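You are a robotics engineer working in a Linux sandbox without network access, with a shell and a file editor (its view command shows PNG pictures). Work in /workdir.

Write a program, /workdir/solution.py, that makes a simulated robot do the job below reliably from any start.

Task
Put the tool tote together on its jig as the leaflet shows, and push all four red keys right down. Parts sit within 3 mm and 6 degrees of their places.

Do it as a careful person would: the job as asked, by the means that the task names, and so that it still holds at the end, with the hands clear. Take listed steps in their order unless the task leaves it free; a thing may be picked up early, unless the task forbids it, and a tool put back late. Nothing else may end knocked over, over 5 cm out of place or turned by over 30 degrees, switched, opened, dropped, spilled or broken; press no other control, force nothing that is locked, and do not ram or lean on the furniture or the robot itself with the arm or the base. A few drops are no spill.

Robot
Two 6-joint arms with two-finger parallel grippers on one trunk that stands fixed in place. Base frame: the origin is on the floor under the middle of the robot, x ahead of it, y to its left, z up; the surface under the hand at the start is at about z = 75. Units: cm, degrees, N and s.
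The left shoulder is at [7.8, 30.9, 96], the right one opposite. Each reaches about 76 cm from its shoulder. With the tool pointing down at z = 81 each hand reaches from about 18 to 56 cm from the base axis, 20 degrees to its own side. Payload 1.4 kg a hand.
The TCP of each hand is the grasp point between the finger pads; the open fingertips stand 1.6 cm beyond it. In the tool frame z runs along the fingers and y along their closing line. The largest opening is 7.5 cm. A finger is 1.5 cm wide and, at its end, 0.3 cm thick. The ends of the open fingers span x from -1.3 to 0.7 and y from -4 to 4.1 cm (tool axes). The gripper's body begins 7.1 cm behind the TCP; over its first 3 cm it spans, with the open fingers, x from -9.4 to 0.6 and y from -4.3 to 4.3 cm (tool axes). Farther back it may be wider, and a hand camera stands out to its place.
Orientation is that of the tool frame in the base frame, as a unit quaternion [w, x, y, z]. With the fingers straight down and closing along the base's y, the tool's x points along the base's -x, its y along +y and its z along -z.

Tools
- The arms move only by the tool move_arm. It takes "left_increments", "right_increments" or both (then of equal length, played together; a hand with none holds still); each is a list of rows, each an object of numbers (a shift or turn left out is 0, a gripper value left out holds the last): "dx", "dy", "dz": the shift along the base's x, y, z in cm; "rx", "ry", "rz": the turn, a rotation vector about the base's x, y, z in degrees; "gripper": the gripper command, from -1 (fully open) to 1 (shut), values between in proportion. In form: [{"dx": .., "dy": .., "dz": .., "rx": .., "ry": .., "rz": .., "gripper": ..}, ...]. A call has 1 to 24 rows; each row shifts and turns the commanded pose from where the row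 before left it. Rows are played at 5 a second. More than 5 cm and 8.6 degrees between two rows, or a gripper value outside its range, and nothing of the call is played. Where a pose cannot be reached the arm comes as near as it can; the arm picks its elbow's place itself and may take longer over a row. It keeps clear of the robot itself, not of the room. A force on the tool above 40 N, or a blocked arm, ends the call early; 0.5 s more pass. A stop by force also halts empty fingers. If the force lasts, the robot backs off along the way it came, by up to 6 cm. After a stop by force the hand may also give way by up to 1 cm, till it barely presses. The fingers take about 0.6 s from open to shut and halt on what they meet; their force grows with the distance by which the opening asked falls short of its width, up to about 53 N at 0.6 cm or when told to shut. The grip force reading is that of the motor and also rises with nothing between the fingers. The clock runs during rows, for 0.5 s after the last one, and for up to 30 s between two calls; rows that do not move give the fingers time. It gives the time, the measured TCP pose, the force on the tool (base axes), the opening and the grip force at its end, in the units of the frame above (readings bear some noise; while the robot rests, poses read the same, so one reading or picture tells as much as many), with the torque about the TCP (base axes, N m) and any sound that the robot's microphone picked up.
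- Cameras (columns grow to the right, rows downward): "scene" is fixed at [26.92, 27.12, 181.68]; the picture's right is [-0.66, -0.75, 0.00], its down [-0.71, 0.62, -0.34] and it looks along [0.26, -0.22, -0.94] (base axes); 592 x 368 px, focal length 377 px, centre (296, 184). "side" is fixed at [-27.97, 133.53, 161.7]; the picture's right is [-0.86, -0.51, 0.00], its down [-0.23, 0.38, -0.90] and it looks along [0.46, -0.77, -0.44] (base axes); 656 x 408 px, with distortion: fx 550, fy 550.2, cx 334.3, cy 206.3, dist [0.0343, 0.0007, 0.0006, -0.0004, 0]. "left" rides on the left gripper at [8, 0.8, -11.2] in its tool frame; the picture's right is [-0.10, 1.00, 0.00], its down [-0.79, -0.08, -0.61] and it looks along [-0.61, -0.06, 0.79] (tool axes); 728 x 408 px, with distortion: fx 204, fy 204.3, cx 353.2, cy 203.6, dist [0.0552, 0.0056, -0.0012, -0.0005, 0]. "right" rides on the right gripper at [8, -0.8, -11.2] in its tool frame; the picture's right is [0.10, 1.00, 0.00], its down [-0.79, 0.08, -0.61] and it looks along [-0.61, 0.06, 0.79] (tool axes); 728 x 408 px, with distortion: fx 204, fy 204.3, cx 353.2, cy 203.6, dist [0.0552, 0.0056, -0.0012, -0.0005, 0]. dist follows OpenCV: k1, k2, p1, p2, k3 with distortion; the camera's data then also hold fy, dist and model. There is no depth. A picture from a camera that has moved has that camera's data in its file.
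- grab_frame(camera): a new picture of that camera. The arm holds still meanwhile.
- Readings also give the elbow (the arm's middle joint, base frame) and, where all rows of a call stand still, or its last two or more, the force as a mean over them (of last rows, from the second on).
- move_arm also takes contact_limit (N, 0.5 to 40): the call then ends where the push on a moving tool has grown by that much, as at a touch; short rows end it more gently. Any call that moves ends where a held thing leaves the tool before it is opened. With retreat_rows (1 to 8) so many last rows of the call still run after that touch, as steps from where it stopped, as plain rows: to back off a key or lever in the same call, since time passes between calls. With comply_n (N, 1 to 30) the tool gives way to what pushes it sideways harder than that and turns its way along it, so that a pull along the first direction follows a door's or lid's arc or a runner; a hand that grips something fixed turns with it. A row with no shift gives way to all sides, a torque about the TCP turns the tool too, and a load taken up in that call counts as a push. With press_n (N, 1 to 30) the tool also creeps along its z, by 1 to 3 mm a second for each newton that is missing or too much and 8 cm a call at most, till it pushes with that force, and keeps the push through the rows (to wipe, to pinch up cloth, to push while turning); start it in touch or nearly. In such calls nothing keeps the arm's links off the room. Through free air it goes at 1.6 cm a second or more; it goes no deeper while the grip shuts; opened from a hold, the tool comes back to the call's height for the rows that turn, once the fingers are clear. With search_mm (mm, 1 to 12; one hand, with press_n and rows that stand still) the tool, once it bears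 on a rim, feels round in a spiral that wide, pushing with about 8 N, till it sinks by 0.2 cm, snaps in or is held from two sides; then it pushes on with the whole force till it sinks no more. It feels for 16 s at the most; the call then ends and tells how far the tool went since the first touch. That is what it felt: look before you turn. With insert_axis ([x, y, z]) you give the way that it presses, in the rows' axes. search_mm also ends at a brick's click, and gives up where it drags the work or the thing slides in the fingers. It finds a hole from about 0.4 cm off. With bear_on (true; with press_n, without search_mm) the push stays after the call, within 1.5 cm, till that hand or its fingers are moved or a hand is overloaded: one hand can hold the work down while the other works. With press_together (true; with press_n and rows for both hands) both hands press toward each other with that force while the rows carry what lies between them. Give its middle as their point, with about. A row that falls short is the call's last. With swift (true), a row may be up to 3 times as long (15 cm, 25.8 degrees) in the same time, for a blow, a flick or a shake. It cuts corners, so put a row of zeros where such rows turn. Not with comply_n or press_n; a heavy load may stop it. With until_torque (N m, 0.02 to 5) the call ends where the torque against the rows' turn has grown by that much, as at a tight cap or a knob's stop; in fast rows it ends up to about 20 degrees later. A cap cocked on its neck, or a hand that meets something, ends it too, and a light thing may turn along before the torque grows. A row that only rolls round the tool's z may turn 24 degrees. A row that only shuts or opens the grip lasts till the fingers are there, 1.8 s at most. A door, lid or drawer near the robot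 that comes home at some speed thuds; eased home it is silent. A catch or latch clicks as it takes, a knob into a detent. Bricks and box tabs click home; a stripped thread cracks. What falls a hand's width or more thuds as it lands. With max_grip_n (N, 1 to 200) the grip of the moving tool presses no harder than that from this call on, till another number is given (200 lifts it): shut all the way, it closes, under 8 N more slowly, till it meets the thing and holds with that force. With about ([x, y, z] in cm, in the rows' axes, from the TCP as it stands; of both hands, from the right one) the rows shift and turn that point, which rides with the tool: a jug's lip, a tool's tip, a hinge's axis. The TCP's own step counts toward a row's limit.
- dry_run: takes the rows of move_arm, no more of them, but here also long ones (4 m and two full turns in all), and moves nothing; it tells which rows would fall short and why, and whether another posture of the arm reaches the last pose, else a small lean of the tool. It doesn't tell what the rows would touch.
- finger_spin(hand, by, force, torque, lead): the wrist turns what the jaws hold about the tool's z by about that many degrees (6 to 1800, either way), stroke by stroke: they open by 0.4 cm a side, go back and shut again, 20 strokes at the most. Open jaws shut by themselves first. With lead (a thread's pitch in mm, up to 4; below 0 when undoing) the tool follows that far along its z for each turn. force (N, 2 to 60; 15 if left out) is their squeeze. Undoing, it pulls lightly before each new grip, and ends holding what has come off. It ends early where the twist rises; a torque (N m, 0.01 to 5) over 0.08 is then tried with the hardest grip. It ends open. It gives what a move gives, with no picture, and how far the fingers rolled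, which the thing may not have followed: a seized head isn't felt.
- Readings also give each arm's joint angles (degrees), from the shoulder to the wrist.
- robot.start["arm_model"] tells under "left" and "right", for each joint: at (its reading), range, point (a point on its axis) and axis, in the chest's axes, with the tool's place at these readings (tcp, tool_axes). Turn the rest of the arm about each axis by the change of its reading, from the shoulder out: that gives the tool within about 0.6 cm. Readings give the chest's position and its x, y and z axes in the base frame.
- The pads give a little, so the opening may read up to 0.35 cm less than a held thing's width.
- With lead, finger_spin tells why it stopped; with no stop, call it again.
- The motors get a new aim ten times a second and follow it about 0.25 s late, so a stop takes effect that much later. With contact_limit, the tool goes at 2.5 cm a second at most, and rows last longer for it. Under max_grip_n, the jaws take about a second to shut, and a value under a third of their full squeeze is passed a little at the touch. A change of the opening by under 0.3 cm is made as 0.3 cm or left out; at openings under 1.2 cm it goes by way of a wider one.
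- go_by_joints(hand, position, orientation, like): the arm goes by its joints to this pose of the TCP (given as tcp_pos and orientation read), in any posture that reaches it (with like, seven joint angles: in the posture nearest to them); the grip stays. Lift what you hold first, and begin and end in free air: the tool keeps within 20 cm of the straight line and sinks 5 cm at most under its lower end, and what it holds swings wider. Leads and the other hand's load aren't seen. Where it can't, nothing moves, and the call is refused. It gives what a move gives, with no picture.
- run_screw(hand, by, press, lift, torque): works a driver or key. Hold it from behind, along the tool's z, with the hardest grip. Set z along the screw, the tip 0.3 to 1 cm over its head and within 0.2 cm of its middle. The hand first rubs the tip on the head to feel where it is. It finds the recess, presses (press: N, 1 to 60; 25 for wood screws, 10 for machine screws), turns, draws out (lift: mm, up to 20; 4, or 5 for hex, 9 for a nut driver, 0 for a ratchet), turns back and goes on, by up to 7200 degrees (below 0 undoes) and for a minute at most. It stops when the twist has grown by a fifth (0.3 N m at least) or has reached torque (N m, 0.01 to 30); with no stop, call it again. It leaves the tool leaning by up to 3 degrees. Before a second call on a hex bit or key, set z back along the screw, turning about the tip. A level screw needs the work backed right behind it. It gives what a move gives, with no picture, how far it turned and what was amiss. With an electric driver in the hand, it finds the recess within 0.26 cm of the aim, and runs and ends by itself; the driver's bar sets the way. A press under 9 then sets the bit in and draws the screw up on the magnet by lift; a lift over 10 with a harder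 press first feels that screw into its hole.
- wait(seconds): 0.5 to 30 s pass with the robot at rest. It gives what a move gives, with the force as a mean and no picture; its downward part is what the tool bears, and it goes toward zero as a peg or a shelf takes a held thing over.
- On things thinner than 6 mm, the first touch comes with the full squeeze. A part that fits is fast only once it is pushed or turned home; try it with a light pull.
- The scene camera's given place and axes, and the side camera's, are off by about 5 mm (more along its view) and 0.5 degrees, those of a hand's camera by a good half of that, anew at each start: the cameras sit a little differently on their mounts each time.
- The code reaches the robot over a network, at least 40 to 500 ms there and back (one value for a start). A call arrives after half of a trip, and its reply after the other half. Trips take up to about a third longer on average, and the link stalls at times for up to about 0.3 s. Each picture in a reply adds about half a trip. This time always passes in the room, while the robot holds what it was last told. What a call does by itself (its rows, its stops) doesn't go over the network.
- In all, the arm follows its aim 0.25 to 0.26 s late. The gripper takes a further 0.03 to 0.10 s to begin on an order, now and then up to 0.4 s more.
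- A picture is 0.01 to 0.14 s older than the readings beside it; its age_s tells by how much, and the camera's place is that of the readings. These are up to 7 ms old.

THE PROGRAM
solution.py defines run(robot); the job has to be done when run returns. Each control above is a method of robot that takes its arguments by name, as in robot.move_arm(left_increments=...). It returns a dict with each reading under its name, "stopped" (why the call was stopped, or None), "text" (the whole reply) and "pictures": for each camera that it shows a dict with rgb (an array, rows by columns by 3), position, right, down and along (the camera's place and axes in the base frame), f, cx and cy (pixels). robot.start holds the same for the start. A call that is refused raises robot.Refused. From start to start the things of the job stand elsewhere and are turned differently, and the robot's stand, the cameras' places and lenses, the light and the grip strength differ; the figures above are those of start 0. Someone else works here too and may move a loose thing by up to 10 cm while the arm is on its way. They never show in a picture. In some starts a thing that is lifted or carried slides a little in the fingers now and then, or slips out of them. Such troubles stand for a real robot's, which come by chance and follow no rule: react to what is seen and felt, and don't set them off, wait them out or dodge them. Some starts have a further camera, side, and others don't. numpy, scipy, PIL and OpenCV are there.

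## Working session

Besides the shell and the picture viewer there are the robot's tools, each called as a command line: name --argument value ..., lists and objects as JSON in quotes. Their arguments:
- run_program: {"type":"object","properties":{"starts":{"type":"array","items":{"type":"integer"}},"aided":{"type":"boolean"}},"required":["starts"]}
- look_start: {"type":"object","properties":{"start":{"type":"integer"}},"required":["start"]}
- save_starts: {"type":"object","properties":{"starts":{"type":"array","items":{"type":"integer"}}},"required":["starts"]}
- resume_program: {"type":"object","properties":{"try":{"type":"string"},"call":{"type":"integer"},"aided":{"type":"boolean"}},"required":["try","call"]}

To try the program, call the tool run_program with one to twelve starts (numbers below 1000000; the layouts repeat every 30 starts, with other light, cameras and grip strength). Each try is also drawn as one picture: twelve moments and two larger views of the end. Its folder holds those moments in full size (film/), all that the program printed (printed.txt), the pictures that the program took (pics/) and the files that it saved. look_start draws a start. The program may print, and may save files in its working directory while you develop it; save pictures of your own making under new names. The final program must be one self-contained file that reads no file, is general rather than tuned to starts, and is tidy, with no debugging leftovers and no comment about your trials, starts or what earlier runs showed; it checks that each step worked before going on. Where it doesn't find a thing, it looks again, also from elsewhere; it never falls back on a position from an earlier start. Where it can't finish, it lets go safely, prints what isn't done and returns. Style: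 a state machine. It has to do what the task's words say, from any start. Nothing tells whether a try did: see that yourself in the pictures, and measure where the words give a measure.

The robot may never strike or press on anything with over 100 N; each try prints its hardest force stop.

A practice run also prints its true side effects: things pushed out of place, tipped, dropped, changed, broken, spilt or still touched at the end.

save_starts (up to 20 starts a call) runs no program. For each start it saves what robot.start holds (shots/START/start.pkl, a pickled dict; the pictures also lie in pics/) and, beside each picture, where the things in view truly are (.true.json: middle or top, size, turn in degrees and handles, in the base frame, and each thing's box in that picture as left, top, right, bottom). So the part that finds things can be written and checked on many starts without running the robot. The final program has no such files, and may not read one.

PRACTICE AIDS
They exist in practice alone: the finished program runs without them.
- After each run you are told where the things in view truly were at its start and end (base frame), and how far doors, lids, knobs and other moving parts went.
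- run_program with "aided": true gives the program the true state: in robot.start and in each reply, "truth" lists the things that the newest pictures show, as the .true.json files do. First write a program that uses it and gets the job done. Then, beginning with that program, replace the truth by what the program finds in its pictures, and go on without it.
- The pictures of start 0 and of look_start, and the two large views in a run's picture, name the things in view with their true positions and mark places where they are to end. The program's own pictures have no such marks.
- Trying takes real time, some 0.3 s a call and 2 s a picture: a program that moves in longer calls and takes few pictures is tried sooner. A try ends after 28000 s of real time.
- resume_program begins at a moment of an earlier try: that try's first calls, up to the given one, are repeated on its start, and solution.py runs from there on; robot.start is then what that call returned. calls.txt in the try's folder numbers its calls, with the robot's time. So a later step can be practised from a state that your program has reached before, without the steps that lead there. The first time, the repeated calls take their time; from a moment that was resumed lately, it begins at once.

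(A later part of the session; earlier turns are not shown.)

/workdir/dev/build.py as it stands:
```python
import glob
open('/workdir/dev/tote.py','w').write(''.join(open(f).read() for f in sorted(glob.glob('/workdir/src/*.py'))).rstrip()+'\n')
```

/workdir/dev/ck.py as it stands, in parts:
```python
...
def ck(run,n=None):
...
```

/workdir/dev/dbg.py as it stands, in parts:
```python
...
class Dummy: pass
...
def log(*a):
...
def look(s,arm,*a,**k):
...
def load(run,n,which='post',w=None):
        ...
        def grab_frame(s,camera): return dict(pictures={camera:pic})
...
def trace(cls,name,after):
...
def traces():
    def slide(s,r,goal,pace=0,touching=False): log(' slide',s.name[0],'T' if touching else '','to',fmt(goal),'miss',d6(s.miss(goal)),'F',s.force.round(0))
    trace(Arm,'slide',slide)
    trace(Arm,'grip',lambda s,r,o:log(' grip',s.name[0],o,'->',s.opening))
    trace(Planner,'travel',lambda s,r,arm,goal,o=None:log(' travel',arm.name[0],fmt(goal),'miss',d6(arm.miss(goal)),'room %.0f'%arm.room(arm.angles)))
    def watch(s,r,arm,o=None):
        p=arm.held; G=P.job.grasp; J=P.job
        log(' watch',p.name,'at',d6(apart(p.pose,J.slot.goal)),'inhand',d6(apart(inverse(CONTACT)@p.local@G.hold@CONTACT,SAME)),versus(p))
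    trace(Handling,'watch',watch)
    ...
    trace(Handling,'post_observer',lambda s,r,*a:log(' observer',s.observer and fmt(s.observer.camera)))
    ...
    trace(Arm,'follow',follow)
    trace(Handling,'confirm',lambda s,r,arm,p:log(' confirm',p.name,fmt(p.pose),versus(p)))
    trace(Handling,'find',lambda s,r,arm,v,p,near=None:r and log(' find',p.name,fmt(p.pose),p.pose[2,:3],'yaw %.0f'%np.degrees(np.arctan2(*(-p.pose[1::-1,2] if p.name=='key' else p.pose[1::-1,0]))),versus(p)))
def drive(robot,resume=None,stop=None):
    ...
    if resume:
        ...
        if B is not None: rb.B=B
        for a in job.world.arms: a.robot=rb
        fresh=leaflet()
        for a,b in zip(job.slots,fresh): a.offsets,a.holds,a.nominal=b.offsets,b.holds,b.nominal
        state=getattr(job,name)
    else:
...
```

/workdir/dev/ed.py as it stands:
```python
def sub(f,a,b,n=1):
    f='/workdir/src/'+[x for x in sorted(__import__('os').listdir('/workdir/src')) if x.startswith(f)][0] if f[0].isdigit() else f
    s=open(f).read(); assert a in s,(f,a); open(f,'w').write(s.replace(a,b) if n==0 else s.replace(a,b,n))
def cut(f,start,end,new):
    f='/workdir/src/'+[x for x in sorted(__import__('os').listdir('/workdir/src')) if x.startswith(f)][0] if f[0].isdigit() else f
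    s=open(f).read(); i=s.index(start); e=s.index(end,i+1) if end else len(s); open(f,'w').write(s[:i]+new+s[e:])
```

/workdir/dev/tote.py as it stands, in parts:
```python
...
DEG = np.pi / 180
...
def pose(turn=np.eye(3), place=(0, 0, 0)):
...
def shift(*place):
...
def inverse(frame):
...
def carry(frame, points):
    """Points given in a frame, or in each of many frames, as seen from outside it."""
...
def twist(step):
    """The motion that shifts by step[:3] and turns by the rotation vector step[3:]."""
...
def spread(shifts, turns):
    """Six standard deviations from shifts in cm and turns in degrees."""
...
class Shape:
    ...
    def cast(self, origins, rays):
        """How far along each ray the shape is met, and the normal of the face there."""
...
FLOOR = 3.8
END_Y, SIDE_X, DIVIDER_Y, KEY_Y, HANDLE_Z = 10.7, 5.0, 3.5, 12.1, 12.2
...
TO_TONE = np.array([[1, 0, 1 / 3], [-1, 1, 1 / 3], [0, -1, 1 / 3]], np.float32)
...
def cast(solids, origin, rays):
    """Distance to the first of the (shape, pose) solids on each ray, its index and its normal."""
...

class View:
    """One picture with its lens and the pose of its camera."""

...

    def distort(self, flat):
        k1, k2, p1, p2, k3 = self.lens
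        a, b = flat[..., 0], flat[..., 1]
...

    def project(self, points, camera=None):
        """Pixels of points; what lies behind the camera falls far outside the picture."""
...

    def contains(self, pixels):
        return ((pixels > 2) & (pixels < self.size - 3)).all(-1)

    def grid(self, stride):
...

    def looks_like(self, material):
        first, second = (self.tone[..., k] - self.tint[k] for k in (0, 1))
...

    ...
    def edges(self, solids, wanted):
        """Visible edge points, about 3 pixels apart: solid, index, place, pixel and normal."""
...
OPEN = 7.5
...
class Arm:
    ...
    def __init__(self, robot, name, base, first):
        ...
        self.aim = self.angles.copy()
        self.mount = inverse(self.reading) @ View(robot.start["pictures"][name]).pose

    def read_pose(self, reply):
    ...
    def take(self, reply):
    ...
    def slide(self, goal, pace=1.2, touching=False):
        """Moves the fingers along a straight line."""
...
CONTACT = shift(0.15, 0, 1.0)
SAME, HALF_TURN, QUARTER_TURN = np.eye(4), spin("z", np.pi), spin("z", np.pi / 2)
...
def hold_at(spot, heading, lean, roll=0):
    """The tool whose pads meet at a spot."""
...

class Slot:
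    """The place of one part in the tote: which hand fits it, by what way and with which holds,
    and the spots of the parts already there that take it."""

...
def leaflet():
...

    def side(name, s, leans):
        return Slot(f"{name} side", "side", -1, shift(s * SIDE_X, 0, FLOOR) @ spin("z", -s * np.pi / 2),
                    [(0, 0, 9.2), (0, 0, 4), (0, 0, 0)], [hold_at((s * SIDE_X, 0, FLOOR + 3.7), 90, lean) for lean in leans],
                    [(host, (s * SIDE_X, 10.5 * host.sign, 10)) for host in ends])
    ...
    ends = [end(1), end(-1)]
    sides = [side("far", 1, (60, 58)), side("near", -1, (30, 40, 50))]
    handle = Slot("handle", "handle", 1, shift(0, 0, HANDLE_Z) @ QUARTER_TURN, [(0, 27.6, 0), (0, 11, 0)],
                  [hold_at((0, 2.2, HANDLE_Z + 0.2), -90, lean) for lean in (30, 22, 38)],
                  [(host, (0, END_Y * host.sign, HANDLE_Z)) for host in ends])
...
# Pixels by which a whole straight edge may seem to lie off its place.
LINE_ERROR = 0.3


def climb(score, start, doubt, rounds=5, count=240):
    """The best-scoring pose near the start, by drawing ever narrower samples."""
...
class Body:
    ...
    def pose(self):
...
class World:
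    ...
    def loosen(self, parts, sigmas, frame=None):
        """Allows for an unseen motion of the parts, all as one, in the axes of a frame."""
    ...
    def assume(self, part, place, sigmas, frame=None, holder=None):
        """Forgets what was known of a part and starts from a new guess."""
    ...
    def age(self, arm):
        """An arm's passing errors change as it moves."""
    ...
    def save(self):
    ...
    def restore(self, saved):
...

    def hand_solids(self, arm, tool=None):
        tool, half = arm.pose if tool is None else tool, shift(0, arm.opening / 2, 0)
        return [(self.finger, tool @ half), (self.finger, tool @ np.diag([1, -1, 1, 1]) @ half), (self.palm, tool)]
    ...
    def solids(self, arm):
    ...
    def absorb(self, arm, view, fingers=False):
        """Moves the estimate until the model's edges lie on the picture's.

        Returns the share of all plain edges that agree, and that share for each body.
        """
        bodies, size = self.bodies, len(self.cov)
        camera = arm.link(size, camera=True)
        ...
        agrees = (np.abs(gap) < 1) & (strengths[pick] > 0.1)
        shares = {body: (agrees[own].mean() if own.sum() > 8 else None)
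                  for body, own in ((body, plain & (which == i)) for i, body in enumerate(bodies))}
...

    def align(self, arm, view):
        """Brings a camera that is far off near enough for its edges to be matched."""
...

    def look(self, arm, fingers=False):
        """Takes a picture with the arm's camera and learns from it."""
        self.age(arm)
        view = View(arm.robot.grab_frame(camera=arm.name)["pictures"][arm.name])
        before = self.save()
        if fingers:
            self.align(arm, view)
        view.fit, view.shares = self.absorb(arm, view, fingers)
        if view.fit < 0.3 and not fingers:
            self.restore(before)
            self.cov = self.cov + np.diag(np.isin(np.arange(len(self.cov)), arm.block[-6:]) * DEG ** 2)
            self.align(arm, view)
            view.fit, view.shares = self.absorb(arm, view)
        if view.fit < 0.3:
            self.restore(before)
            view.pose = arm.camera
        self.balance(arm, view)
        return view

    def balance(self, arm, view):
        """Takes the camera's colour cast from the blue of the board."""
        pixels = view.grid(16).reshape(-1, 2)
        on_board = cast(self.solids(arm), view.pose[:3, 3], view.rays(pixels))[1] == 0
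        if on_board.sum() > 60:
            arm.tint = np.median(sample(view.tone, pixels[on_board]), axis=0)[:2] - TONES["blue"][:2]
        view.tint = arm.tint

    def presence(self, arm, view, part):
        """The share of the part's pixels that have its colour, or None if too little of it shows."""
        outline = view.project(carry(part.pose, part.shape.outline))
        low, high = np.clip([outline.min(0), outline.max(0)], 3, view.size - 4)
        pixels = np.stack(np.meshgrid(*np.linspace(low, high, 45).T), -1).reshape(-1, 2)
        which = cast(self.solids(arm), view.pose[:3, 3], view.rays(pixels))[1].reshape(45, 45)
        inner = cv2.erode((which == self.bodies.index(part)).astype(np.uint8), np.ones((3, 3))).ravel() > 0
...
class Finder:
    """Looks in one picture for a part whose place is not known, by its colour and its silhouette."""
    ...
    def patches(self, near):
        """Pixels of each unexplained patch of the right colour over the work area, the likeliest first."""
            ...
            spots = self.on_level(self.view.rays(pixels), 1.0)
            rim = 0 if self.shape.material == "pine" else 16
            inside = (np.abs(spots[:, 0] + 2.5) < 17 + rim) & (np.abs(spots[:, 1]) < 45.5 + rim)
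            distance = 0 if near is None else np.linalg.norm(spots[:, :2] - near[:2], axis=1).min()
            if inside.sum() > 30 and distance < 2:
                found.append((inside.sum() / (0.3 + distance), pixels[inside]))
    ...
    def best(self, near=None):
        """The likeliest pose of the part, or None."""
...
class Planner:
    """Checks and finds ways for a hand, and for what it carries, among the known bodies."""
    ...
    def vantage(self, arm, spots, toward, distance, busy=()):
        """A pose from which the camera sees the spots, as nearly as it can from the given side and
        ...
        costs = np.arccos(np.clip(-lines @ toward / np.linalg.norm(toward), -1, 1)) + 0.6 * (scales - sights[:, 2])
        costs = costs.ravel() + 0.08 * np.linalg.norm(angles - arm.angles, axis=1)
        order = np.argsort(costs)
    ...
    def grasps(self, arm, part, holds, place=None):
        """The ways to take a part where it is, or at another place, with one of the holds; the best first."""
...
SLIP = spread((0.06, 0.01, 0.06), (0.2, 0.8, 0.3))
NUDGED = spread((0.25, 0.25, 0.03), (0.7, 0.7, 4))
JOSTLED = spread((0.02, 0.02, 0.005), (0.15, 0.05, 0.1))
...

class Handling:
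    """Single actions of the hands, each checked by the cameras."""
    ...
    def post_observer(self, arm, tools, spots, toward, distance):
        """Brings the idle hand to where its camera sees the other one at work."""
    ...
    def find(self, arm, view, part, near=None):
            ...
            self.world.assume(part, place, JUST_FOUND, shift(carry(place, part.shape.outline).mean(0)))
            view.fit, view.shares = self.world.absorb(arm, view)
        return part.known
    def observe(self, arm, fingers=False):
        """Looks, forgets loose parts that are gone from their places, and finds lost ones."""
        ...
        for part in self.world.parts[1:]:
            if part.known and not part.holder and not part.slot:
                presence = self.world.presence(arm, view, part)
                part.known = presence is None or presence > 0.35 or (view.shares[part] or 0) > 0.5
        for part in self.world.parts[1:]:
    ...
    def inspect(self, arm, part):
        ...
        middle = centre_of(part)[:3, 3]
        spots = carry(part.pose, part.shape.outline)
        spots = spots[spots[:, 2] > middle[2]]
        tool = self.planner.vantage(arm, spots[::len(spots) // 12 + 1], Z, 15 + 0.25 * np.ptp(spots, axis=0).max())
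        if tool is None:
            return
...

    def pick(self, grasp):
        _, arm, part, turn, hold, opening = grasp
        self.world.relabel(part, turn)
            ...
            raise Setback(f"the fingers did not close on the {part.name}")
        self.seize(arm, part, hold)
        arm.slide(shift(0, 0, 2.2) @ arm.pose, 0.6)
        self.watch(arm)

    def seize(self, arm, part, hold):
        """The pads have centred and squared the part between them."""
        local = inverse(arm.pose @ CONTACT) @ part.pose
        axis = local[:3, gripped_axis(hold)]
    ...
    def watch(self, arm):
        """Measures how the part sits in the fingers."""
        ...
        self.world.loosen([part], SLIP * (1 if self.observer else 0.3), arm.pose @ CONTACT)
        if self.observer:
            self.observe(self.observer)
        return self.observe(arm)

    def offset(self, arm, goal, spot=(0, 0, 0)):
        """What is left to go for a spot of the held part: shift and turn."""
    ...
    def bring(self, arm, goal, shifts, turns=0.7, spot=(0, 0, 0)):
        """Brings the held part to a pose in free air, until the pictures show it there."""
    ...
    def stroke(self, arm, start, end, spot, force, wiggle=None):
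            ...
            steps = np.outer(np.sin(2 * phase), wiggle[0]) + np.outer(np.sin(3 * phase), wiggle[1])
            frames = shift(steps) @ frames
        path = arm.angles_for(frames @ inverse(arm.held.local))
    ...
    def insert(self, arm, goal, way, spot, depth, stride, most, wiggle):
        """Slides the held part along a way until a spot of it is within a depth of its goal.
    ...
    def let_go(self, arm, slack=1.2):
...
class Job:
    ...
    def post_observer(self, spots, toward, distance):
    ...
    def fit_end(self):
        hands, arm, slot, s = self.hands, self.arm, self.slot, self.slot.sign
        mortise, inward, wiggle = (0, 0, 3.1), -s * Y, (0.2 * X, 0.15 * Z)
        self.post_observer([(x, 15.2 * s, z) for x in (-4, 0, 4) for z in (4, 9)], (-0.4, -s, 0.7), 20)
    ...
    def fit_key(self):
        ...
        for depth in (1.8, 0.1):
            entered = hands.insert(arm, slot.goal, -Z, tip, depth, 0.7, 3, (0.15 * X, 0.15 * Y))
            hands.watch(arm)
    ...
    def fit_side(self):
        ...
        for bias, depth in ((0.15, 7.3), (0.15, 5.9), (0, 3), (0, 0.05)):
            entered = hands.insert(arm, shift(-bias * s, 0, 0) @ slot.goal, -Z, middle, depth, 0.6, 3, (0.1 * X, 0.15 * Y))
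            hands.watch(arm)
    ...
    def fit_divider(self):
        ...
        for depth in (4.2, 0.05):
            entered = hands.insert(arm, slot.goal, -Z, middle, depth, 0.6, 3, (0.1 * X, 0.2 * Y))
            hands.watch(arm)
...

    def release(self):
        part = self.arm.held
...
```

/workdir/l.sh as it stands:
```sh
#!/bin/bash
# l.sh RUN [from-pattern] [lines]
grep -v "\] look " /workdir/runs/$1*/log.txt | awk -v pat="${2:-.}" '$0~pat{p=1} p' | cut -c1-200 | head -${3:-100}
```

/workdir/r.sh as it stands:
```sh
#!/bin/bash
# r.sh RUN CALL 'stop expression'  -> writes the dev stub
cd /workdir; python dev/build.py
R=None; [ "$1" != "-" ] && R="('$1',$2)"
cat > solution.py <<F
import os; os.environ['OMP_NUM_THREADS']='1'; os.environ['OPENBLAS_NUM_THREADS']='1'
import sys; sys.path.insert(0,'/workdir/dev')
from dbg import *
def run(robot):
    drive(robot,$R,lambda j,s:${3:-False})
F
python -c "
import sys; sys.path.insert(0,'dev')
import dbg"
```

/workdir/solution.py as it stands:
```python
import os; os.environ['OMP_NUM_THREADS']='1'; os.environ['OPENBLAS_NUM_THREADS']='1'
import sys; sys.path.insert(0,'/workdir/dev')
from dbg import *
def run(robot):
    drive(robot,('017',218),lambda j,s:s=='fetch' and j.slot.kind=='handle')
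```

```bash
cd /workdir
python - <<'E'
import sys; sys.path.insert(0,'dev')
from ed import *
sub('45','''    def side(name, s, leans):''','''    def side(name, s, y, leans):''')
sub('45','hold_at((s * SIDE_X, 0, FLOOR + 3.7), 90, lean)','hold_at((s * SIDE_X, y, FLOOR + 3.7), 90, lean)')
sub('45','''side("far", 1, (60, 58)), side("near", -1, (30, 40, 50))''','''side("far", 1, 0, (60, 58)), side("near", -1, -1, (32, 40, 50))''')
sub('45','''

class Slot:''','''
HANDLE_END_HOLDS = [inverse(QUARTER_TURN) @ hold_at((0, 13.8, 0.1), -90, lean) for lean in (35, 42, 28, 48)]


class Slot:''')
sub('70','''    def pick(self, grasp):
        _, arm''','''    def take(self, grasp):
        _, arm''')
sub('70','''        self.seize(arm, part, hold)
        arm.slide(shift(0, 0, 2.2) @ arm.pose, 0.6)
        self.watch(arm)
''','''        self.seize(arm, part, hold)

    def pick(self, grasp):
        self.take(grasp)
        grasp.arm.slide(shift(0, 0, 2.2) @ grasp.arm.pose, 0.6)
        self.watch(grasp.arm)
''')
sub('70','frames = shift(steps) @ frames','frames = twist(steps) @ frames')
sub('70','''class Handling:''','''def sway(*shifts):
    """Two small shifts to wiggle a part by."""
    return np.c_[np.array(shifts), np.zeros((2, 3))]


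def rock(pivot, *turns):
    """Two small turns about a point to wiggle a part by."""
    return np.c_[np.cross(pivot, turns), np.array(turns)]


class Handling:''')
sub('80','-s * Y, (0.2 * X, 0.15 * Z)','-s * Y, sway(0.2 * X, 0.15 * Z)')
sub('80','3, (0.15 * X, 0.15 * Y))','3, sway(0.15 * X, 0.15 * Y))')
sub('80','3, (0.1 * X, 0.15 * Y))','3, sway(0.1 * X, 0.15 * Y))')
sub('80','3, (0.1 * X, 0.2 * Y))','3, sway(0.1 * X, 0.2 * Y))')
sub('80','''    def release(self):''','''    def fit_handle(self):
        hands, arm, slot, tip = self.hands, self.arm, self.slot, (-15, 0, 0)
        self.post_observer([(x, y, HANDLE_Z + z) for x, z in ((-1.2, 0), (0, 0.9)) for y in (12, 14, 17)], (-1, 0.3, 0.5), 20)
        hands.bring(arm, shift(0, 27, 0) @ slot.goal, (0.1, 0.2, 0.1), 0.7, tip)
        for depth, stride in ((24.5, 0.7), (18, 1.5), (11, 1.5)):
            entered = hands.insert(arm, slot.goal, -Y, tip, depth, stride, 3, sway(0.2 * X, 0.2 * Z))
            hands.watch(arm)
        hands.let_go(arm)
        return self.regrip_handle

    def regrip_handle(self):
        part = self.grasp.part
        self.hands.observe(self.arm)
        self.grasp = next(grasp for grasp in self.planner.grasps(self.arm, part, HANDLE_END_HOLDS) if grasp.turn is SAME)
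        self.hands.take(self.grasp)
        return self.push_handle

    def push_handle(self):
        hands, arm, slot, tip = self.hands, self.arm, self.slot, (-15, 0, 0)
        wiggle = rock((0, END_Y, HANDLE_Z), 0.9 * DEG * X, 0.9 * DEG * Z)
        tools = shift(np.outer((11, 0), Y)) @ slot.goal @ inverse(arm.held.local)
        hands.post_observer(arm, tools, [(x, y, HANDLE_Z + z) for x, z in ((-1.2, 0), (0, 0.9)) for y in (-9.9, -8, -5)], (-1, 0.3, 0.7), 18)
        hands.watch(arm)
        hands.insert(arm, slot.goal, -Y, tip, 5.9, 1.5, 3, wiggle)
        hands.watch(arm)
        hands.bring(arm, shift(0, 5.6, 0) @ slot.goal, (0.12, 0.3, 0.12), 1.5, tip)
        for depth in (3.5, 0.1):
            entered = hands.insert(arm, slot.goal, -Y, tip, depth, 0.7, 3, wiggle)
            hands.watch(arm)
        return self.release

    def release(self):''')
sub('70','''            if part.known and not part.holder and not part.slot:''','''            if part.known and not part.holder and not part.slot and np.linalg.norm(part.pose[:3, 3] - view.pose[:3, 3]) < 35:''')
sub('55','''            rim = 0 if self.shape.material == "pine" else 16
            inside = (np.abs(spots[:, 0] + 2.5) < 17 + rim) & (np.abs(spots[:, 1]) < 45.5 + rim)
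''','''            rim = 0 if self.shape.material == "pine" else 1
            inside = (np.abs(spots[:, 0] + 2.5) < 17 + 4 * rim) & (np.abs(spots[:, 1]) < 45.5 + 12 * rim)
            inside &= np.linalg.norm(spots - self.eye, axis=1) < 45
''')
E
cat > dev/fix.py <<'E'
from ck import *
j=ck('018',495); j0=ck('018',218)
j.world.assume(j.world.parts[7],j0.world.parts[7].pose,spread(.2,1))
f='/workdir/runs/018_start0/C/0495.pkl'; d=list(pickle.load(open(f,'rb'))); d[0]=j; pickle.dump(tuple(d),open(f,'wb'))
E
python dev/build.py; cd dev; python fix.py; cd ..; ./r.sh 018 495
```

```text
(no output)
```

resume_program --try "018_start0" --call 495 --aided true

```text
start 0: the program ran to its end; ended at 919 s after 65 calls; force stops 0; side effects: tote end1 is still touched; picture: runs/019_start0/film.png
truly, at the start (base frame, cm): tote end middle [56.5, -29.2, 83.4], turned -90.0 degrees; tote handle middle [50.5, 38.5, 76.9], turned -172.0 degrees; tote end middle [56.5, 15.2, 83.4], turned 90.0 degrees; tenon key middle [46.9, 28.2, 76.8], turned -107.0 degrees; tote side middle [51.5, -37.0, 78.6], turned 0.0 degrees; tenon key middle [45.8, 20.2, 76.8], turned 57.0 degrees; tote side middle [51.5, -43.0, 78.6], turned 180.0 degrees; tenon key middle [47.5, 14.7, 76.8], turned -30.0 degrees; tote divider middle [56.5, 22.0, 78.5], turned 0.0 degrees; tenon key middle [39.6, 7.3, 76.8], turned 135.0 degrees; tote divider middle [56.5, 27.5, 78.5], turned 0.0 degrees; tote bottom middle [51.5, -7.0, 78.7], turned -90.0 degrees; tool tote jig board middle [49.0, -7.0, 77.2], turned -90.0 degrees
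truly, at the end (base frame, cm): tote end middle [51.4, -17.9, 83.4], turned -90.0 degrees; tote handle middle [51.4, 16.3, 84.3], turned 92.0 degrees; tote end middle [51.4, 3.5, 83.4], turned 90.0 degrees; tenon key middle [51.4, -19.3, 79.7], turned 90.0 degrees; tote side middle [46.4, -7.3, 82.4], turned 90.0 degrees; tenon key middle [45.8, 20.2, 76.8], turned 57.0 degrees; tote side middle [56.4, -7.3, 82.4], turned -90.0 degrees; tenon key middle [51.4, 5.1, 79.7], turned -90.0 degrees; tote divider middle [51.4, -10.8, 82.3], turned 0.0 degrees; tenon key middle [39.6, 7.3, 76.8], turned 135.0 degrees; tote divider middle [51.4, -3.8, 82.3], turned 0.0 degrees; tote bottom middle [51.4, -7.1, 78.8], turned -90.0 degrees; tool tote jig board middle [49.0, -7.0, 77.2], turned -90.0 degrees; tool tote leaflet middle [80.9, 15.7, 88.3], turned -96.0 degrees
(state) if hasattr(job,'step') else state()
                                                      ~~~~~^^
  File "/workdir/dev/tote.py", line 1696, in fit_handle
    hands.let_go(arm)
    ~~~~~~~~~~~~^^^^^
  File "/workdir/dev/tote.py", line 1546, in let_go
    arm.slide(backed_off(arm.pose, 4), 0.8)
    ~~~~~~~~~^^^^^^^^^^^^^^^^^^^^^^^^^^^^^^
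  File "/workdir/dev/dbg.py", line 73, in g
    r=f(s,*a,**k); after(s,r,*a,**k); return r
  File "/workdir/dev/tote.py", line 679, in slide
    raise Setback(f"the {self.name} arm cannot reach that far")
tote.Setback: the left arm cannot reach that far
```

```bash
cd /workdir && ./l.sh 019 . 200 | grep -v "slide . *to"
```

```text
[495] == fetch handle t=0
[496]  travel r (-28.20 -43.33 27.31) miss (0.15 -0.34 0.15 | 0.0 -0.1 0.1) room 6
[500]  travel l (1.31 41.39 12.63) miss (0.17 0.13 -0.11 | -0.2 0.2 0.2) room 4
[501]  find handle (-2.90 45.24 0.89) [-0.01 -0.08  1.  ] yaw 8 true(-1.0 45.5 0.8 y-172 t0) est-true(-1.90 -0.26 0.09)
[501] == fetch handle t=811
[502]  travel l (-5.71 45.01 4.55) miss (0.67 0.23 0.06 | 0.3 -0.5 -0.0) room 60
[503]  confirm handle (-2.93 45.23 0.83) true(-1.0 45.5 0.8 y-172 t0) est-true(-1.93 -0.27 0.03)
[506]  confirm handle (-2.92 45.23 0.81) true(-1.0 45.5 0.8 y-172 t0) est-true(-1.92 -0.27 0.01)
[508]  grip l 0 -> 2.11
[510]  watch handle at (-3.00 45.18 -9.48 | -3.2 3.3 98.8) inhand (0.01 -0.01 -0.04 | -0.1 0.1 -0.3) true(-1.1 45.5 2.8 y-171 t4) est-true(-1.98 -0.29 -0.02)
[510] == carry_over handle t=823
[513]  travel l (-0.08 30.05 13.41) miss (-0.20 0.40 -1.05 | 1.6 1.6 -0.0) room 16
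[513] == fit_handle handle t=834
[517]  travel r (-14.06 18.03 13.41) miss (-0.23 0.04 -0.19 | 0.1 0.2 0.2) room 60
[517]  observer (-25.08 10.44 12.37)
[519]  watch handle at (0.23 27.22 1.09 | -1.0 -1.7 -0.2) inhand (-0.01 -0.01 -0.02 | -0.1 0.7 -0.2) true(0.1 25.2 13.8 y89 t7) est-true(0.04 1.95 -0.46)
[526]  watch handle at (0.05 26.96 -0.13 | -0.1 -0.1 -0.1) inhand (-0.02 -0.01 -0.02 | -0.1 0.5 -0.4) true(0.0 24.9 12.9 y90 t11) est-true(-0.04 1.99 -0.78)
[527]  stroke f [-0. -0. -0.]  to (0.00 26.26 0.00 | at (-0.01 26.30 -0.14 | 0.6 0.1 -0.0) F [-2. -0. -0.]
[528]  stroke f [-0. -0. -0.]  to (0.00 25.60 0.00 | at (0.03 25.67 -0.01 | 0.5 0.1 0.0) F [6. 0. 0.]
[529]  stroke f [-0. -0. -0.]  to (0.00 24.97 0.00 | at (0.02 25.09 -0.15 | 0.6 -0.2 -0.1) F [1. 1. 2.]
[530]  stroke f [-0. -0. -0.]  to (0.00 24.39 0.00 | at (-0.01 24.65 -0.14 | 0.6 -0.0 0.0) F [-0.  1.  0.]
[531]  stroke f [-0. -0. -0.]  to (0.00 24.35 0.00 | at (-0.01 24.63 -0.14 | 0.6 -0.0 0.0) F [1. 2. 1.]
[532]  stroke f [-0. -1. -0.] W to (0.00 24.35 0.00 | at (-0.18 23.83 0.01 | -0.4 -0.1 -0.4) F [-3.  0. -0.]
[534]  watch handle at (-0.06 23.80 -0.11 | -0.4 -0.1 -0.4) inhand (-0.01 -0.01 -0.01 | -0.1 0.5 -0.4) true(-0.2 21.8 13.0 y89 t13) est-true(0.04 1.92 -0.85)
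[535]  stroke f [-0. -0. -0.]  to (0.00 22.30 0.00 | at (0.23 22.64 -0.13 | 0.8 -0.1 0.2) F [3. 1. 2.]
[536]  stroke f [-0. -0. -0.]  to (0.00 21.14 0.00 | at (0.02 21.36 -0.02 | 0.5 -0.4 -0.0) F [-4.  2.  0.]
[537]  stroke f [-0. -0. -0.]  to (0.00 19.86 0.00 | at (0.23 20.33 0.11 | 0.6 -0.1 0.3) F [-2.  2.  1.]
[538]  stroke f [-0. -0. -0.]  to (0.00 18.83 0.00 | at (0.33 19.40 0.13 | 0.6 -0.4 0.2) F [-2.  2.  1.]
[539]  stroke f [-0. -0. -0.]  to (0.00 17.90 0.00 | at (0.29 18.40 0.24 | 0.6 -0.6 0.2) F [-2.  1.  1.]
[540]  stroke f [-0. -0. -0.]  to (0.00 17.85 0.00 | at (0.26 18.34 0.12 | 0.6 -0.5 0.2) F [-4.  3.  1.]
[541]  stroke f [-0. -1. -0.] W to (0.00 17.85 0.00 | at (0.07 17.63 0.42 | -0.3 -0.9 -0.4) F [-1.  2.  2.]
[543]  watch handle at (0.19 17.69 0.34 | -0.4 -0.9 -0.3) inhand (-0.00 -0.02 0.00 | -0.1 0.5 -0.4) true(0.0 15.7 13.9 y89 t19) est-true(0.09 1.92 -1.31)
[544]  stroke f [-0. -0. -0.]  to (0.00 16.19 0.00 | at (0.29 17.20 0.27 | 1.1 -0.3 0.5) F [-2.  2.  3.]
[545]  stroke f [-0. -1. -0.] W to (0.00 15.70 0.00 | at (0.35 16.15 0.46 | 0.5 -0.9 0.2) F [-3.  5.  1.]
[546]  stroke f [-0. -0. -0.]  to (0.00 14.65 0.00 | at (0.50 15.63 0.44 | 1.5 -1.1 0.7) F [-3.  3.  3.]
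[547]  stroke f [-0. -1. -0.] W to (0.00 14.13 0.00 | at (0.51 15.01 0.60 | 0.8 -0.9 0.7) F [-3.  4.  3.]
[548]  stroke f [-0. -0. -0.]  to (0.00 13.51 0.00 | at (0.61 15.11 0.32 | 2.2 -0.7 1.2) F [-2.  5.  4.]
[549]  stroke f [-0. -1. -0.] W to (0.00 13.61 0.00 | at (0.49 14.42 0.68 | 1.1 -0.8 0.7) F [-5.  5.  2.]
[550]  stroke f [-0. -0. -0.]  to (0.00 12.92 0.00 | at (0.60 14.46 0.52 | 2.0 -0.9 1.1) F [-4.  5.  4.]
[551]  stroke f [-0. -1. -0.] W to (0.00 12.96 0.00 | at (0.50 14.28 0.52 | 1.7 -0.6 0.8) F [-10.   7.   1.]
[552]  stroke f [-0. -2. -0.] W to (0.00 12.78 0.00 | at (0.59 13.39 1.18 | 0.2 -1.3 0.7) F [-3.  6.  3.]
[553]  stroke f [-0. -1. -0.] W to (0.00 11.89 0.00 | at (0.50 13.01 1.11 | 1.2 -0.8 0.7) F [-4.  5.  4.]
[554]  stroke f [-0. -2. -0.] W to (0.00 11.51 0.00 | at (0.39 12.27 1.56 | 0.6 -1.2 0.6) F [2. 2. 6.]
[555]  stroke f [-0. -1. -0.] W to (0.00 10.85 0.00 | at (0.53 12.25 1.31 | 1.5 -0.7 1.1) F [-7.  8.  3.]
[556]  stroke f [-0. -2. -0.] W to (0.00 10.85 0.00 | at (0.54 12.11 1.39 | 1.4 -1.3 1.1) F [-10.   7.   4.]
[557]  stroke f [-0. -3. -0.] W to (0.00 10.85 0.00 | at (0.41 11.89 1.61 | 0.9 -1.1 0.7) F [-4.  7.  6.]
[559]  watch handle at (0.23 12.14 1.87 | 1.4 -1.1 0.9) inhand (0.00 -0.02 0.00 | -0.1 0.8 -0.5) true(0.1 10.2 15.8 y90 t24) est-true(0.05 1.85 -1.68)
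[560]  grip l 3.3099999999999996 -> 3.29
[560] Traceback (most recent call last):
  File "/workdir/dev/dbg.py", line 113, in drive
    state=job.step(state) if hasattr(job,'step') else state()
                                                      ~~~~~^^
  File "/workdir/dev/tote.py", line 1696, in fit_handle
    hands.let_go(arm)
    ~~~~~~~~~~~~^^^^^
  File "/workdir/dev/tote.py", line 1546, in let_go
    arm.slide(backed_off(arm.pose, 4), 0.8)
    ~~~~~~~~~^^^^^^^^^^^^^^^^^^^^^^^^^^^^^^
  File "/workdir/dev/dbg.py", line 73, in g
    r=f(s,*a,**k); after(s,r,*a,**k); return r
  File "/workdir/dev/tote.py", line 679, in slide
    raise Setback(f"the {self.name} arm cannot reach that far")
tote.Setback: the left arm cannot reach that far
```

```bash
cd /workdir && OMP_NUM_THREADS=1 python dev/ov.py 019 501 503 510 518 525 526; grep "look" runs/019_start0/log.txt | head -12 | cut -c1-200
```

```text
[501] look left fit 0.84 0.3s end:0.81 end:0.88 side:0.81 key:0.86 key:0.92
[503] look left fit 0.90 0.2s bottom:0.93 end:0.93 handle:0.86 key:0.96
[506] look left fit 0.84 0.2s end:0.43 handle:0.84 key:0.94
[510] look left fit 0.85 0.2s end:0.86 handle:0.71 key:0.93
[518] look right fit 0.71 0.3s bottom:0.96 end:0.68 side:0.48 side:0.73 divider:0.45 handle:0.19 key:1.00 key:0.76
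[519] look left fit 0.88 0.3s end:0.74 handle:0.35 key:0.89 key:0.99
[525] look right fit 0.72 0.3s bottom:0.96 end:0.84 side:0.48 side:0.67 divider:0.46 handle:0.15 key:1.00 key:0.74
[526] look left fit 0.87 0.3s end:0.67 handle:0.35 key:0.84 key:0.95
[533] look right fit 0.60 0.3s bottom:0.76 end:0.17 side:0.52 side:0.65 divider:0.07 handle:0.08 key:1.00 key:0.45
[534] look left fit 0.87 0.3s end:0.84 handle:0.32 key:0.85 key:0.96
[542] look right fit 0.45 0.3s bottom:0.67 end:0.09 side:0.43 side:0.45 divider:0.00 handle:0.07 key:0.75 key:0.24
[543] look left fit 0.82 0.3s bottom:0.57 end:0.78 handle:0.33 key:0.90 key:0.72
```

View /workdir/v/a.png

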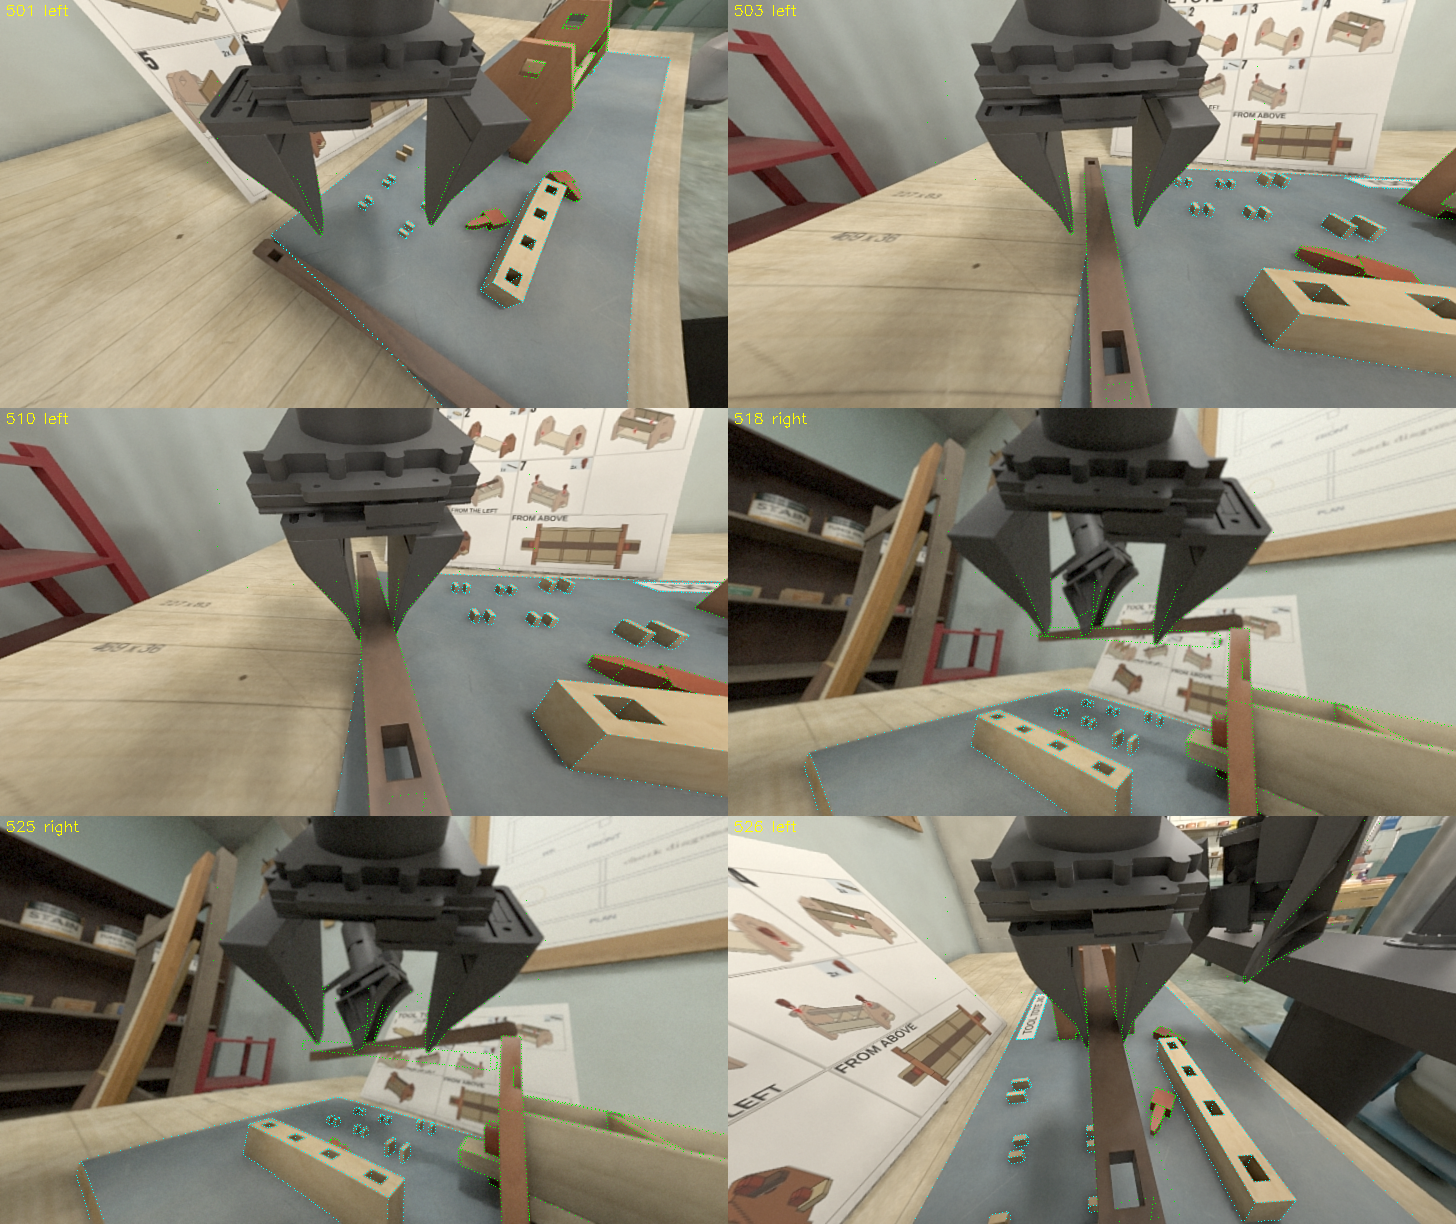

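```bash
cd /workdir && python - <<'E'
import sys; sys.path.insert(0,'dev')
from ed import *
cut('30','class View:','    def distort','''class Lens:
    """How a camera at a pose maps points to pixels."""

    def __init__(self, picture):
        self.size = np.array(picture["rgb"].shape[1::-1])
        self.focal = np.array([picture["f"], picture.get("fy", picture["f"])])
        self.centre = np.array([picture["cx"], picture["cy"]]) - 0.5
        self.distortion = picture.get("dist", (0, 0, 0, 0, 0))
        axes = np.array([picture["right"], picture["down"], picture["along"]]).T
        self.pose = pose(Rotation.from_matrix(axes).as_matrix(), picture["position"])

''')
sub('30','k1, k2, p1, p2, k3 = self.lens','k1, k2, p1, p2, k3 = self.distortion')
sub('30','''    def contains(self, pixels):
        return ((pixels > 2) & (pixels < self.size - 3)).all(-1)
''','''    def contains(self, pixels, margin=2):
        return ((pixels > margin) & (pixels < self.size - 1 - margin)).all(-1)
''')
sub('30','''    def looks_like(self''','''
class View(Lens):
    """One picture, and how well the model agrees with it: as a whole, and for each body."""

    def __init__(self, picture):
        super().__init__(picture)
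        self.smooth = cv2.GaussianBlur(picture["rgb"].astype(np.float32) + 12, (0, 0), 0.6)
        self.tone = np.log(self.smooth) @ TO_TONE
        self.tint, self.fit, self.shares = np.zeros(2), 0.0, {}

    def looks_like(self''')
sub('40','''        self.mount = inverse(self.reading) @ View(robot.start["pictures"][name]).pose
''','''        self.lens = Lens(robot.start["pictures"][name])
        self.mount = inverse(self.reading) @ self.lens.pose
''')
sub('50','''        """Moves the estimate until the model's edges lie on the picture's.

        Returns the share of all plain edges that agree, and that share for each body.
        """
''','''        """Moves the estimate until the model's edges lie on the picture's, and notes the share that do."""
''')
cut('50','''        shares = {body:''','    def align(','''        votes = plain * np.minimum(6 / np.bincount(lines)[lines], 1)
        view.fit = agrees[plain].mean()
        view.shares = {body: np.average(agrees, weights=votes * (which == i))
                       for i, body in enumerate(bodies) if votes[which == i].sum() > 8}

''')
cut('50','    def look(self','    def balance','''    def look(self, arm, fingers=False):
        """Takes a picture with the arm's camera and learns from it."""
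        self.age(arm)
        view = View(arm.robot.grab_frame(camera=arm.name)["pictures"][arm.name])
        before = self.save()
        if fingers:
            self.align(arm, view)
        self.absorb(arm, view, fingers)
        if view.fit < POOR_FIT and not fingers:
            self.restore(before)
            self.cov = self.cov + np.diag(np.isin(np.arange(len(self.cov)), arm.block[-6:]) * DEG ** 2)
            self.align(arm, view)
            self.absorb(arm, view)
        if view.fit < POOR_FIT:
            self.restore(before)
            view.pose, view.shares = arm.camera, {}
        self.balance(arm, view)
        return view

    def recapture(self, arm, view, part, sigmas, frame):
        """Where a part's edges agree badly, tries whether it has moved by more than was allowed for."""
        before, shares = self.save(), view.shares
        if shares.get(part, 1) > 0.65:
            return False
        self.loosen([part], sigmas, frame)
        self.absorb(arm, view)
        if view.shares.get(part, 0) > shares[part] + 0.12:
            return True
        self.restore(before)
        view.pose, view.shares = arm.camera, shares
        return False

''')
sub('50','LINE_ERROR = 0.3\n','LINE_ERROR = 0.3\n# Below this share of agreeing edges a picture is not believed.\nPOOR_FIT = 0.3\n')
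sub('70','view.fit, view.shares = self.world.absorb(arm, view)','self.world.absorb(arm, view)')
sub('70','view.fit < 0.3','view.fit < POOR_FIT')
sub('70','(view.shares[part] or 0) > 0.5','view.shares.get(part, 0) > 0.5')
cut('70','''        if self.observer:
            self.observe(self.observer)
        return self.observe(arm)''','    def offset','''        for _ in range(2):
            slid = [self.world.recapture(eye, self.observe(eye), part, SLID, arm.pose @ CONTACT)
                    for eye in (self.observer, arm) if eye]
            if not slid[-1]:
                break

''')
sub('70','NUDGED =','SLID = spread((0.5, 0.02, 0.5), (0.3, 6, 0.5))\nNUDGED =')
sub('60','''        costs = costs.ravel() + 0.08''','''        rays = (carry(inverse(tools), spots) - arm.mount[:3, 3]).reshape(-1, 3)
        shown = np.isinf(cast(world.hand_solids(arm, SAME, OPEN - 1), arm.mount[:3, 3], rays)[0]).reshape(len(tools), -1)
        shown &= arm.lens.contains(arm.lens.project(spots, tools @ arm.mount), 25)
        costs = costs.ravel() + 4 * (1 - shown.mean(1)) + 0.08''')
sub('50','''    def hand_solids(self, arm, tool=None):
        tool, half = arm.pose if tool is None else tool, shift(0, arm.opening / 2, 0)''','''    def hand_solids(self, arm, tool=None, opening=None):
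        tool, half = arm.pose if tool is None else tool, shift(0, (opening or arm.opening) / 2, 0)''')
sub('70','''        spots = carry(part.pose, part.shape.outline)
        spots = spots[spots[:, 2] > middle[2]]
        tool = self.planner.vantage(arm, spots[::len(spots) // 12 + 1], Z, 15 + 0.25 * np.ptp(spots, axis=0).max())
''','''        spots = carry(part.pose, np.array(list(itertools.product(*np.linspace(part.shape.low, part.shape.high, 3).T))))
        spots = spots[spots[:, 2] > middle[2] + 0.2]
        tool = self.planner.vantage(arm, spots, Z, 15 + 0.25 * np.ptp(spots, axis=0).max())
''')
sub('45','[(0, 27.6, 0), (0, 11, 0)]','[(0, 28.6, 0), (0, 12, 0)]')
sub('45','hold_at((0, 2.2, HANDLE_Z + 0.2)','hold_at((0, 1.2, HANDLE_Z + 0.2)')
sub('80','(18, 1.5), (11, 1.5)','(18, 1.5), (12, 1.5)')
sub('80','np.outer((11, 0), Y)','np.outer((12, 0), Y)')
sub('dev/dbg.py','''        for a in job.world.arms: a.robot=rb
''','''        for a in job.world.arms:
            a.robot=rb
            if not hasattr(a,'lens'): a.lens=Lens(pickle.load(open('/workdir/shots/0/start.pkl','rb'))['pictures'][a.name])
''')
sub('dev/dbg.py',"    trace(Handling,'confirm'","    trace(World,'recapture',lambda s,r,arm,v,p,*a:(r or v.shares.get(p,1)<.65) and log(' recapture',arm.name,p.name,r,'%.2f'%v.shares.get(p,-1)))\n    trace(Handling,'confirm'")
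E
./r.sh 018 495
```

```text
(no output)
```

resume_program --try "018_start0" --call 495 --aided true

```text
start 0: the program ran to its end; ended at 822 s after 14 calls; force stops 0; side effects: none; picture: runs/020_start0/film.png
truly, at the start (base frame, cm): tote end middle [56.5, -29.2, 83.4], turned -90.0 degrees; tote handle middle [50.5, 38.5, 76.9], turned -172.0 degrees; tote end middle [56.5, 15.2, 83.4], turned 90.0 degrees; tenon key middle [46.9, 28.2, 76.8], turned -107.0 degrees; tote side middle [51.5, -37.0, 78.6], turned 0.0 degrees; tenon key middle [45.8, 20.2, 76.8], turned 57.0 degrees; tote side middle [51.5, -43.0, 78.6], turned 180.0 degrees; tenon key middle [47.5, 14.7, 76.8], turned -30.0 degrees; tote divider middle [56.5, 22.0, 78.5], turned 0.0 degrees; tenon key middle [39.6, 7.3, 76.8], turned 135.0 degrees; tote divider middle [56.5, 27.5, 78.5], turned 0.0 degrees; tote bottom middle [51.5, -7.0, 78.7], turned -90.0 degrees; tool tote jig board middle [49.0, -7.0, 77.2], turned -90.0 degrees
truly, at the end (base frame, cm): tote end middle [51.4, -17.7, 83.4], turned -91.0 degrees; tote handle middle [50.5, 38.3, 76.9], turned -170.0 degrees; tote end middle [51.4, 3.8, 83.4], turned 89.0 degrees; tenon key middle [51.4, -19.2, 79.7], turned 89.0 degrees; tote side middle [46.4, -6.9, 82.4], turned 90.0 degrees; tenon key middle [45.8, 20.2, 76.8], turned 56.0 degrees; tote side middle [56.4, -7.0, 82.4], turned -90.0 degrees; tenon key middle [51.4, 5.2, 79.7], turned -91.0 degrees; tote divider middle [51.4, -10.5, 82.3], turned -1.0 degrees; tenon key middle [39.6, 7.3, 76.8], turned 134.0 degrees; tote divider middle [51.3, -3.4, 82.3], turned -1.0 degrees; tool tote leaflet middle [80.9, 15.7, 88.3], turned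 -96.0 degrees
Traceback (most recent call last):
  File "/workdir/dev/dbg.py", line 116, in drive
    state=job.step(state) if hasattr(job,'step') else state()
                                                      ~~~~~^^
  File "/workdir/dev/tote.py", line 1660, in fetch
    self.hands.pick(self.grasp)
    ~~~~~~~~~~~~~~~^^^^^^^^^^^^
  File "/workdir/dev/tote.py", line 1492, in pick
    self.take(grasp)
    ~~~~~~~~~^^^^^^^
  File "/workdir/dev/tote.py", line 1488, in take
    raise Setback(f"the fingers did not close on the {part.name}")
tote.Setback: the fingers did not close on the handle
```

```bash
cd /workdir && ./l.sh 020 . 200 | grep -v "slide . *to"
```

```text
[495] == fetch handle t=0
[496]  travel r (-28.20 -43.33 27.31) miss (0.14 -0.32 0.18 | 0.0 -0.1 0.1) room 6
[499]  travel l (0.20 38.84 11.61) miss (0.24 0.13 0.16 | 0.2 -0.0 0.1) room 9
[500]  find handle (0.25 45.69 1.37) [-0.08  0.97  0.25] yaw 9 true(-1.0 45.5 0.8 y-172 t0) est-true(1.25 0.19 0.57)
[500] == fetch handle t=808
[502]  travel l (-0.02 46.29 5.35) miss (-0.05 -0.00 -0.28 | -0.2 0.1 0.0) room 35
[503]  confirm handle (0.30 45.70 1.38) true(-1.0 45.5 0.8 y-172 t0) est-true(1.30 0.20 0.58)
[506]  confirm handle (0.28 45.71 1.38) true(-1.0 45.5 0.8 y-172 t0) est-true(1.28 0.21 0.58)
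[507]  grip l 0 -> 2.11
[508]  grip l 3.8000000000000003 -> 3.81
[509] Traceback (most recent call last):
  File "/workdir/dev/dbg.py", line 116, in drive
    state=job.step(state) if hasattr(job,'step') else state()
                                                      ~~~~~^^
  File "/workdir/dev/tote.py", line 1660, in fetch
    self.hands.pick(self.grasp)
    ~~~~~~~~~~~~~~~^^^^^^^^^^^^
  File "/workdir/dev/tote.py", line 1492, in pick
    self.take(grasp)
    ~~~~~~~~~^^^^^^^
  File "/workdir/dev/tote.py", line 1488, in take
    raise Setback(f"the fingers did not close on the {part.name}")
tote.Setback: the fingers did not close on the handle
```

```bash
cd /workdir && cat > dev/d4.py <<'E'
from ck import *
import glob
run=glob.glob('/workdir/runs/'+sys.argv[1]+'*')[0]
w,arm,v,d=load(run,int(sys.argv[2])); part=w.parts[int(sys.argv[3])]; part.known=False; w.balance(arm,v)
F=Finder(w,arm,v,part); T=F.best(); print(T,getattr(F,'result',None))
im=(255*(v.rgb[:,:,::-1]/255.)**.7).astype(np.uint8); m=im.copy(); m[F.alike>0]=(0,255,255); m[F.explained]//=2
for p in F.patches(None): p=p.astype(int); m[p[:,1],p[:,0]]=(0,0,255)
if T is not None:
    so=w.solids(arm)+[(part.shape,T)]; u=v.edges(so,[len(so)-1])[3].round().astype(int); im[u[:,1],u[:,0]]=(0,255,0)
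cv2.imwrite('/workdir/v/a.png',np.hstack([im[::-1,::-1],m[::-1,::-1]]))
E
cd dev; OMP_NUM_THREADS=1 python d4.py 020 500 7
```

```text
[[ 0.99  0.04  0.15  0.69]
 [ 0.14  0.17 -0.97 45.76]
 [-0.06  0.98  0.16  1.26]
 [ 0.    0.    0.    1.  ]] [0.81 0.83 0.84 0.76]
```

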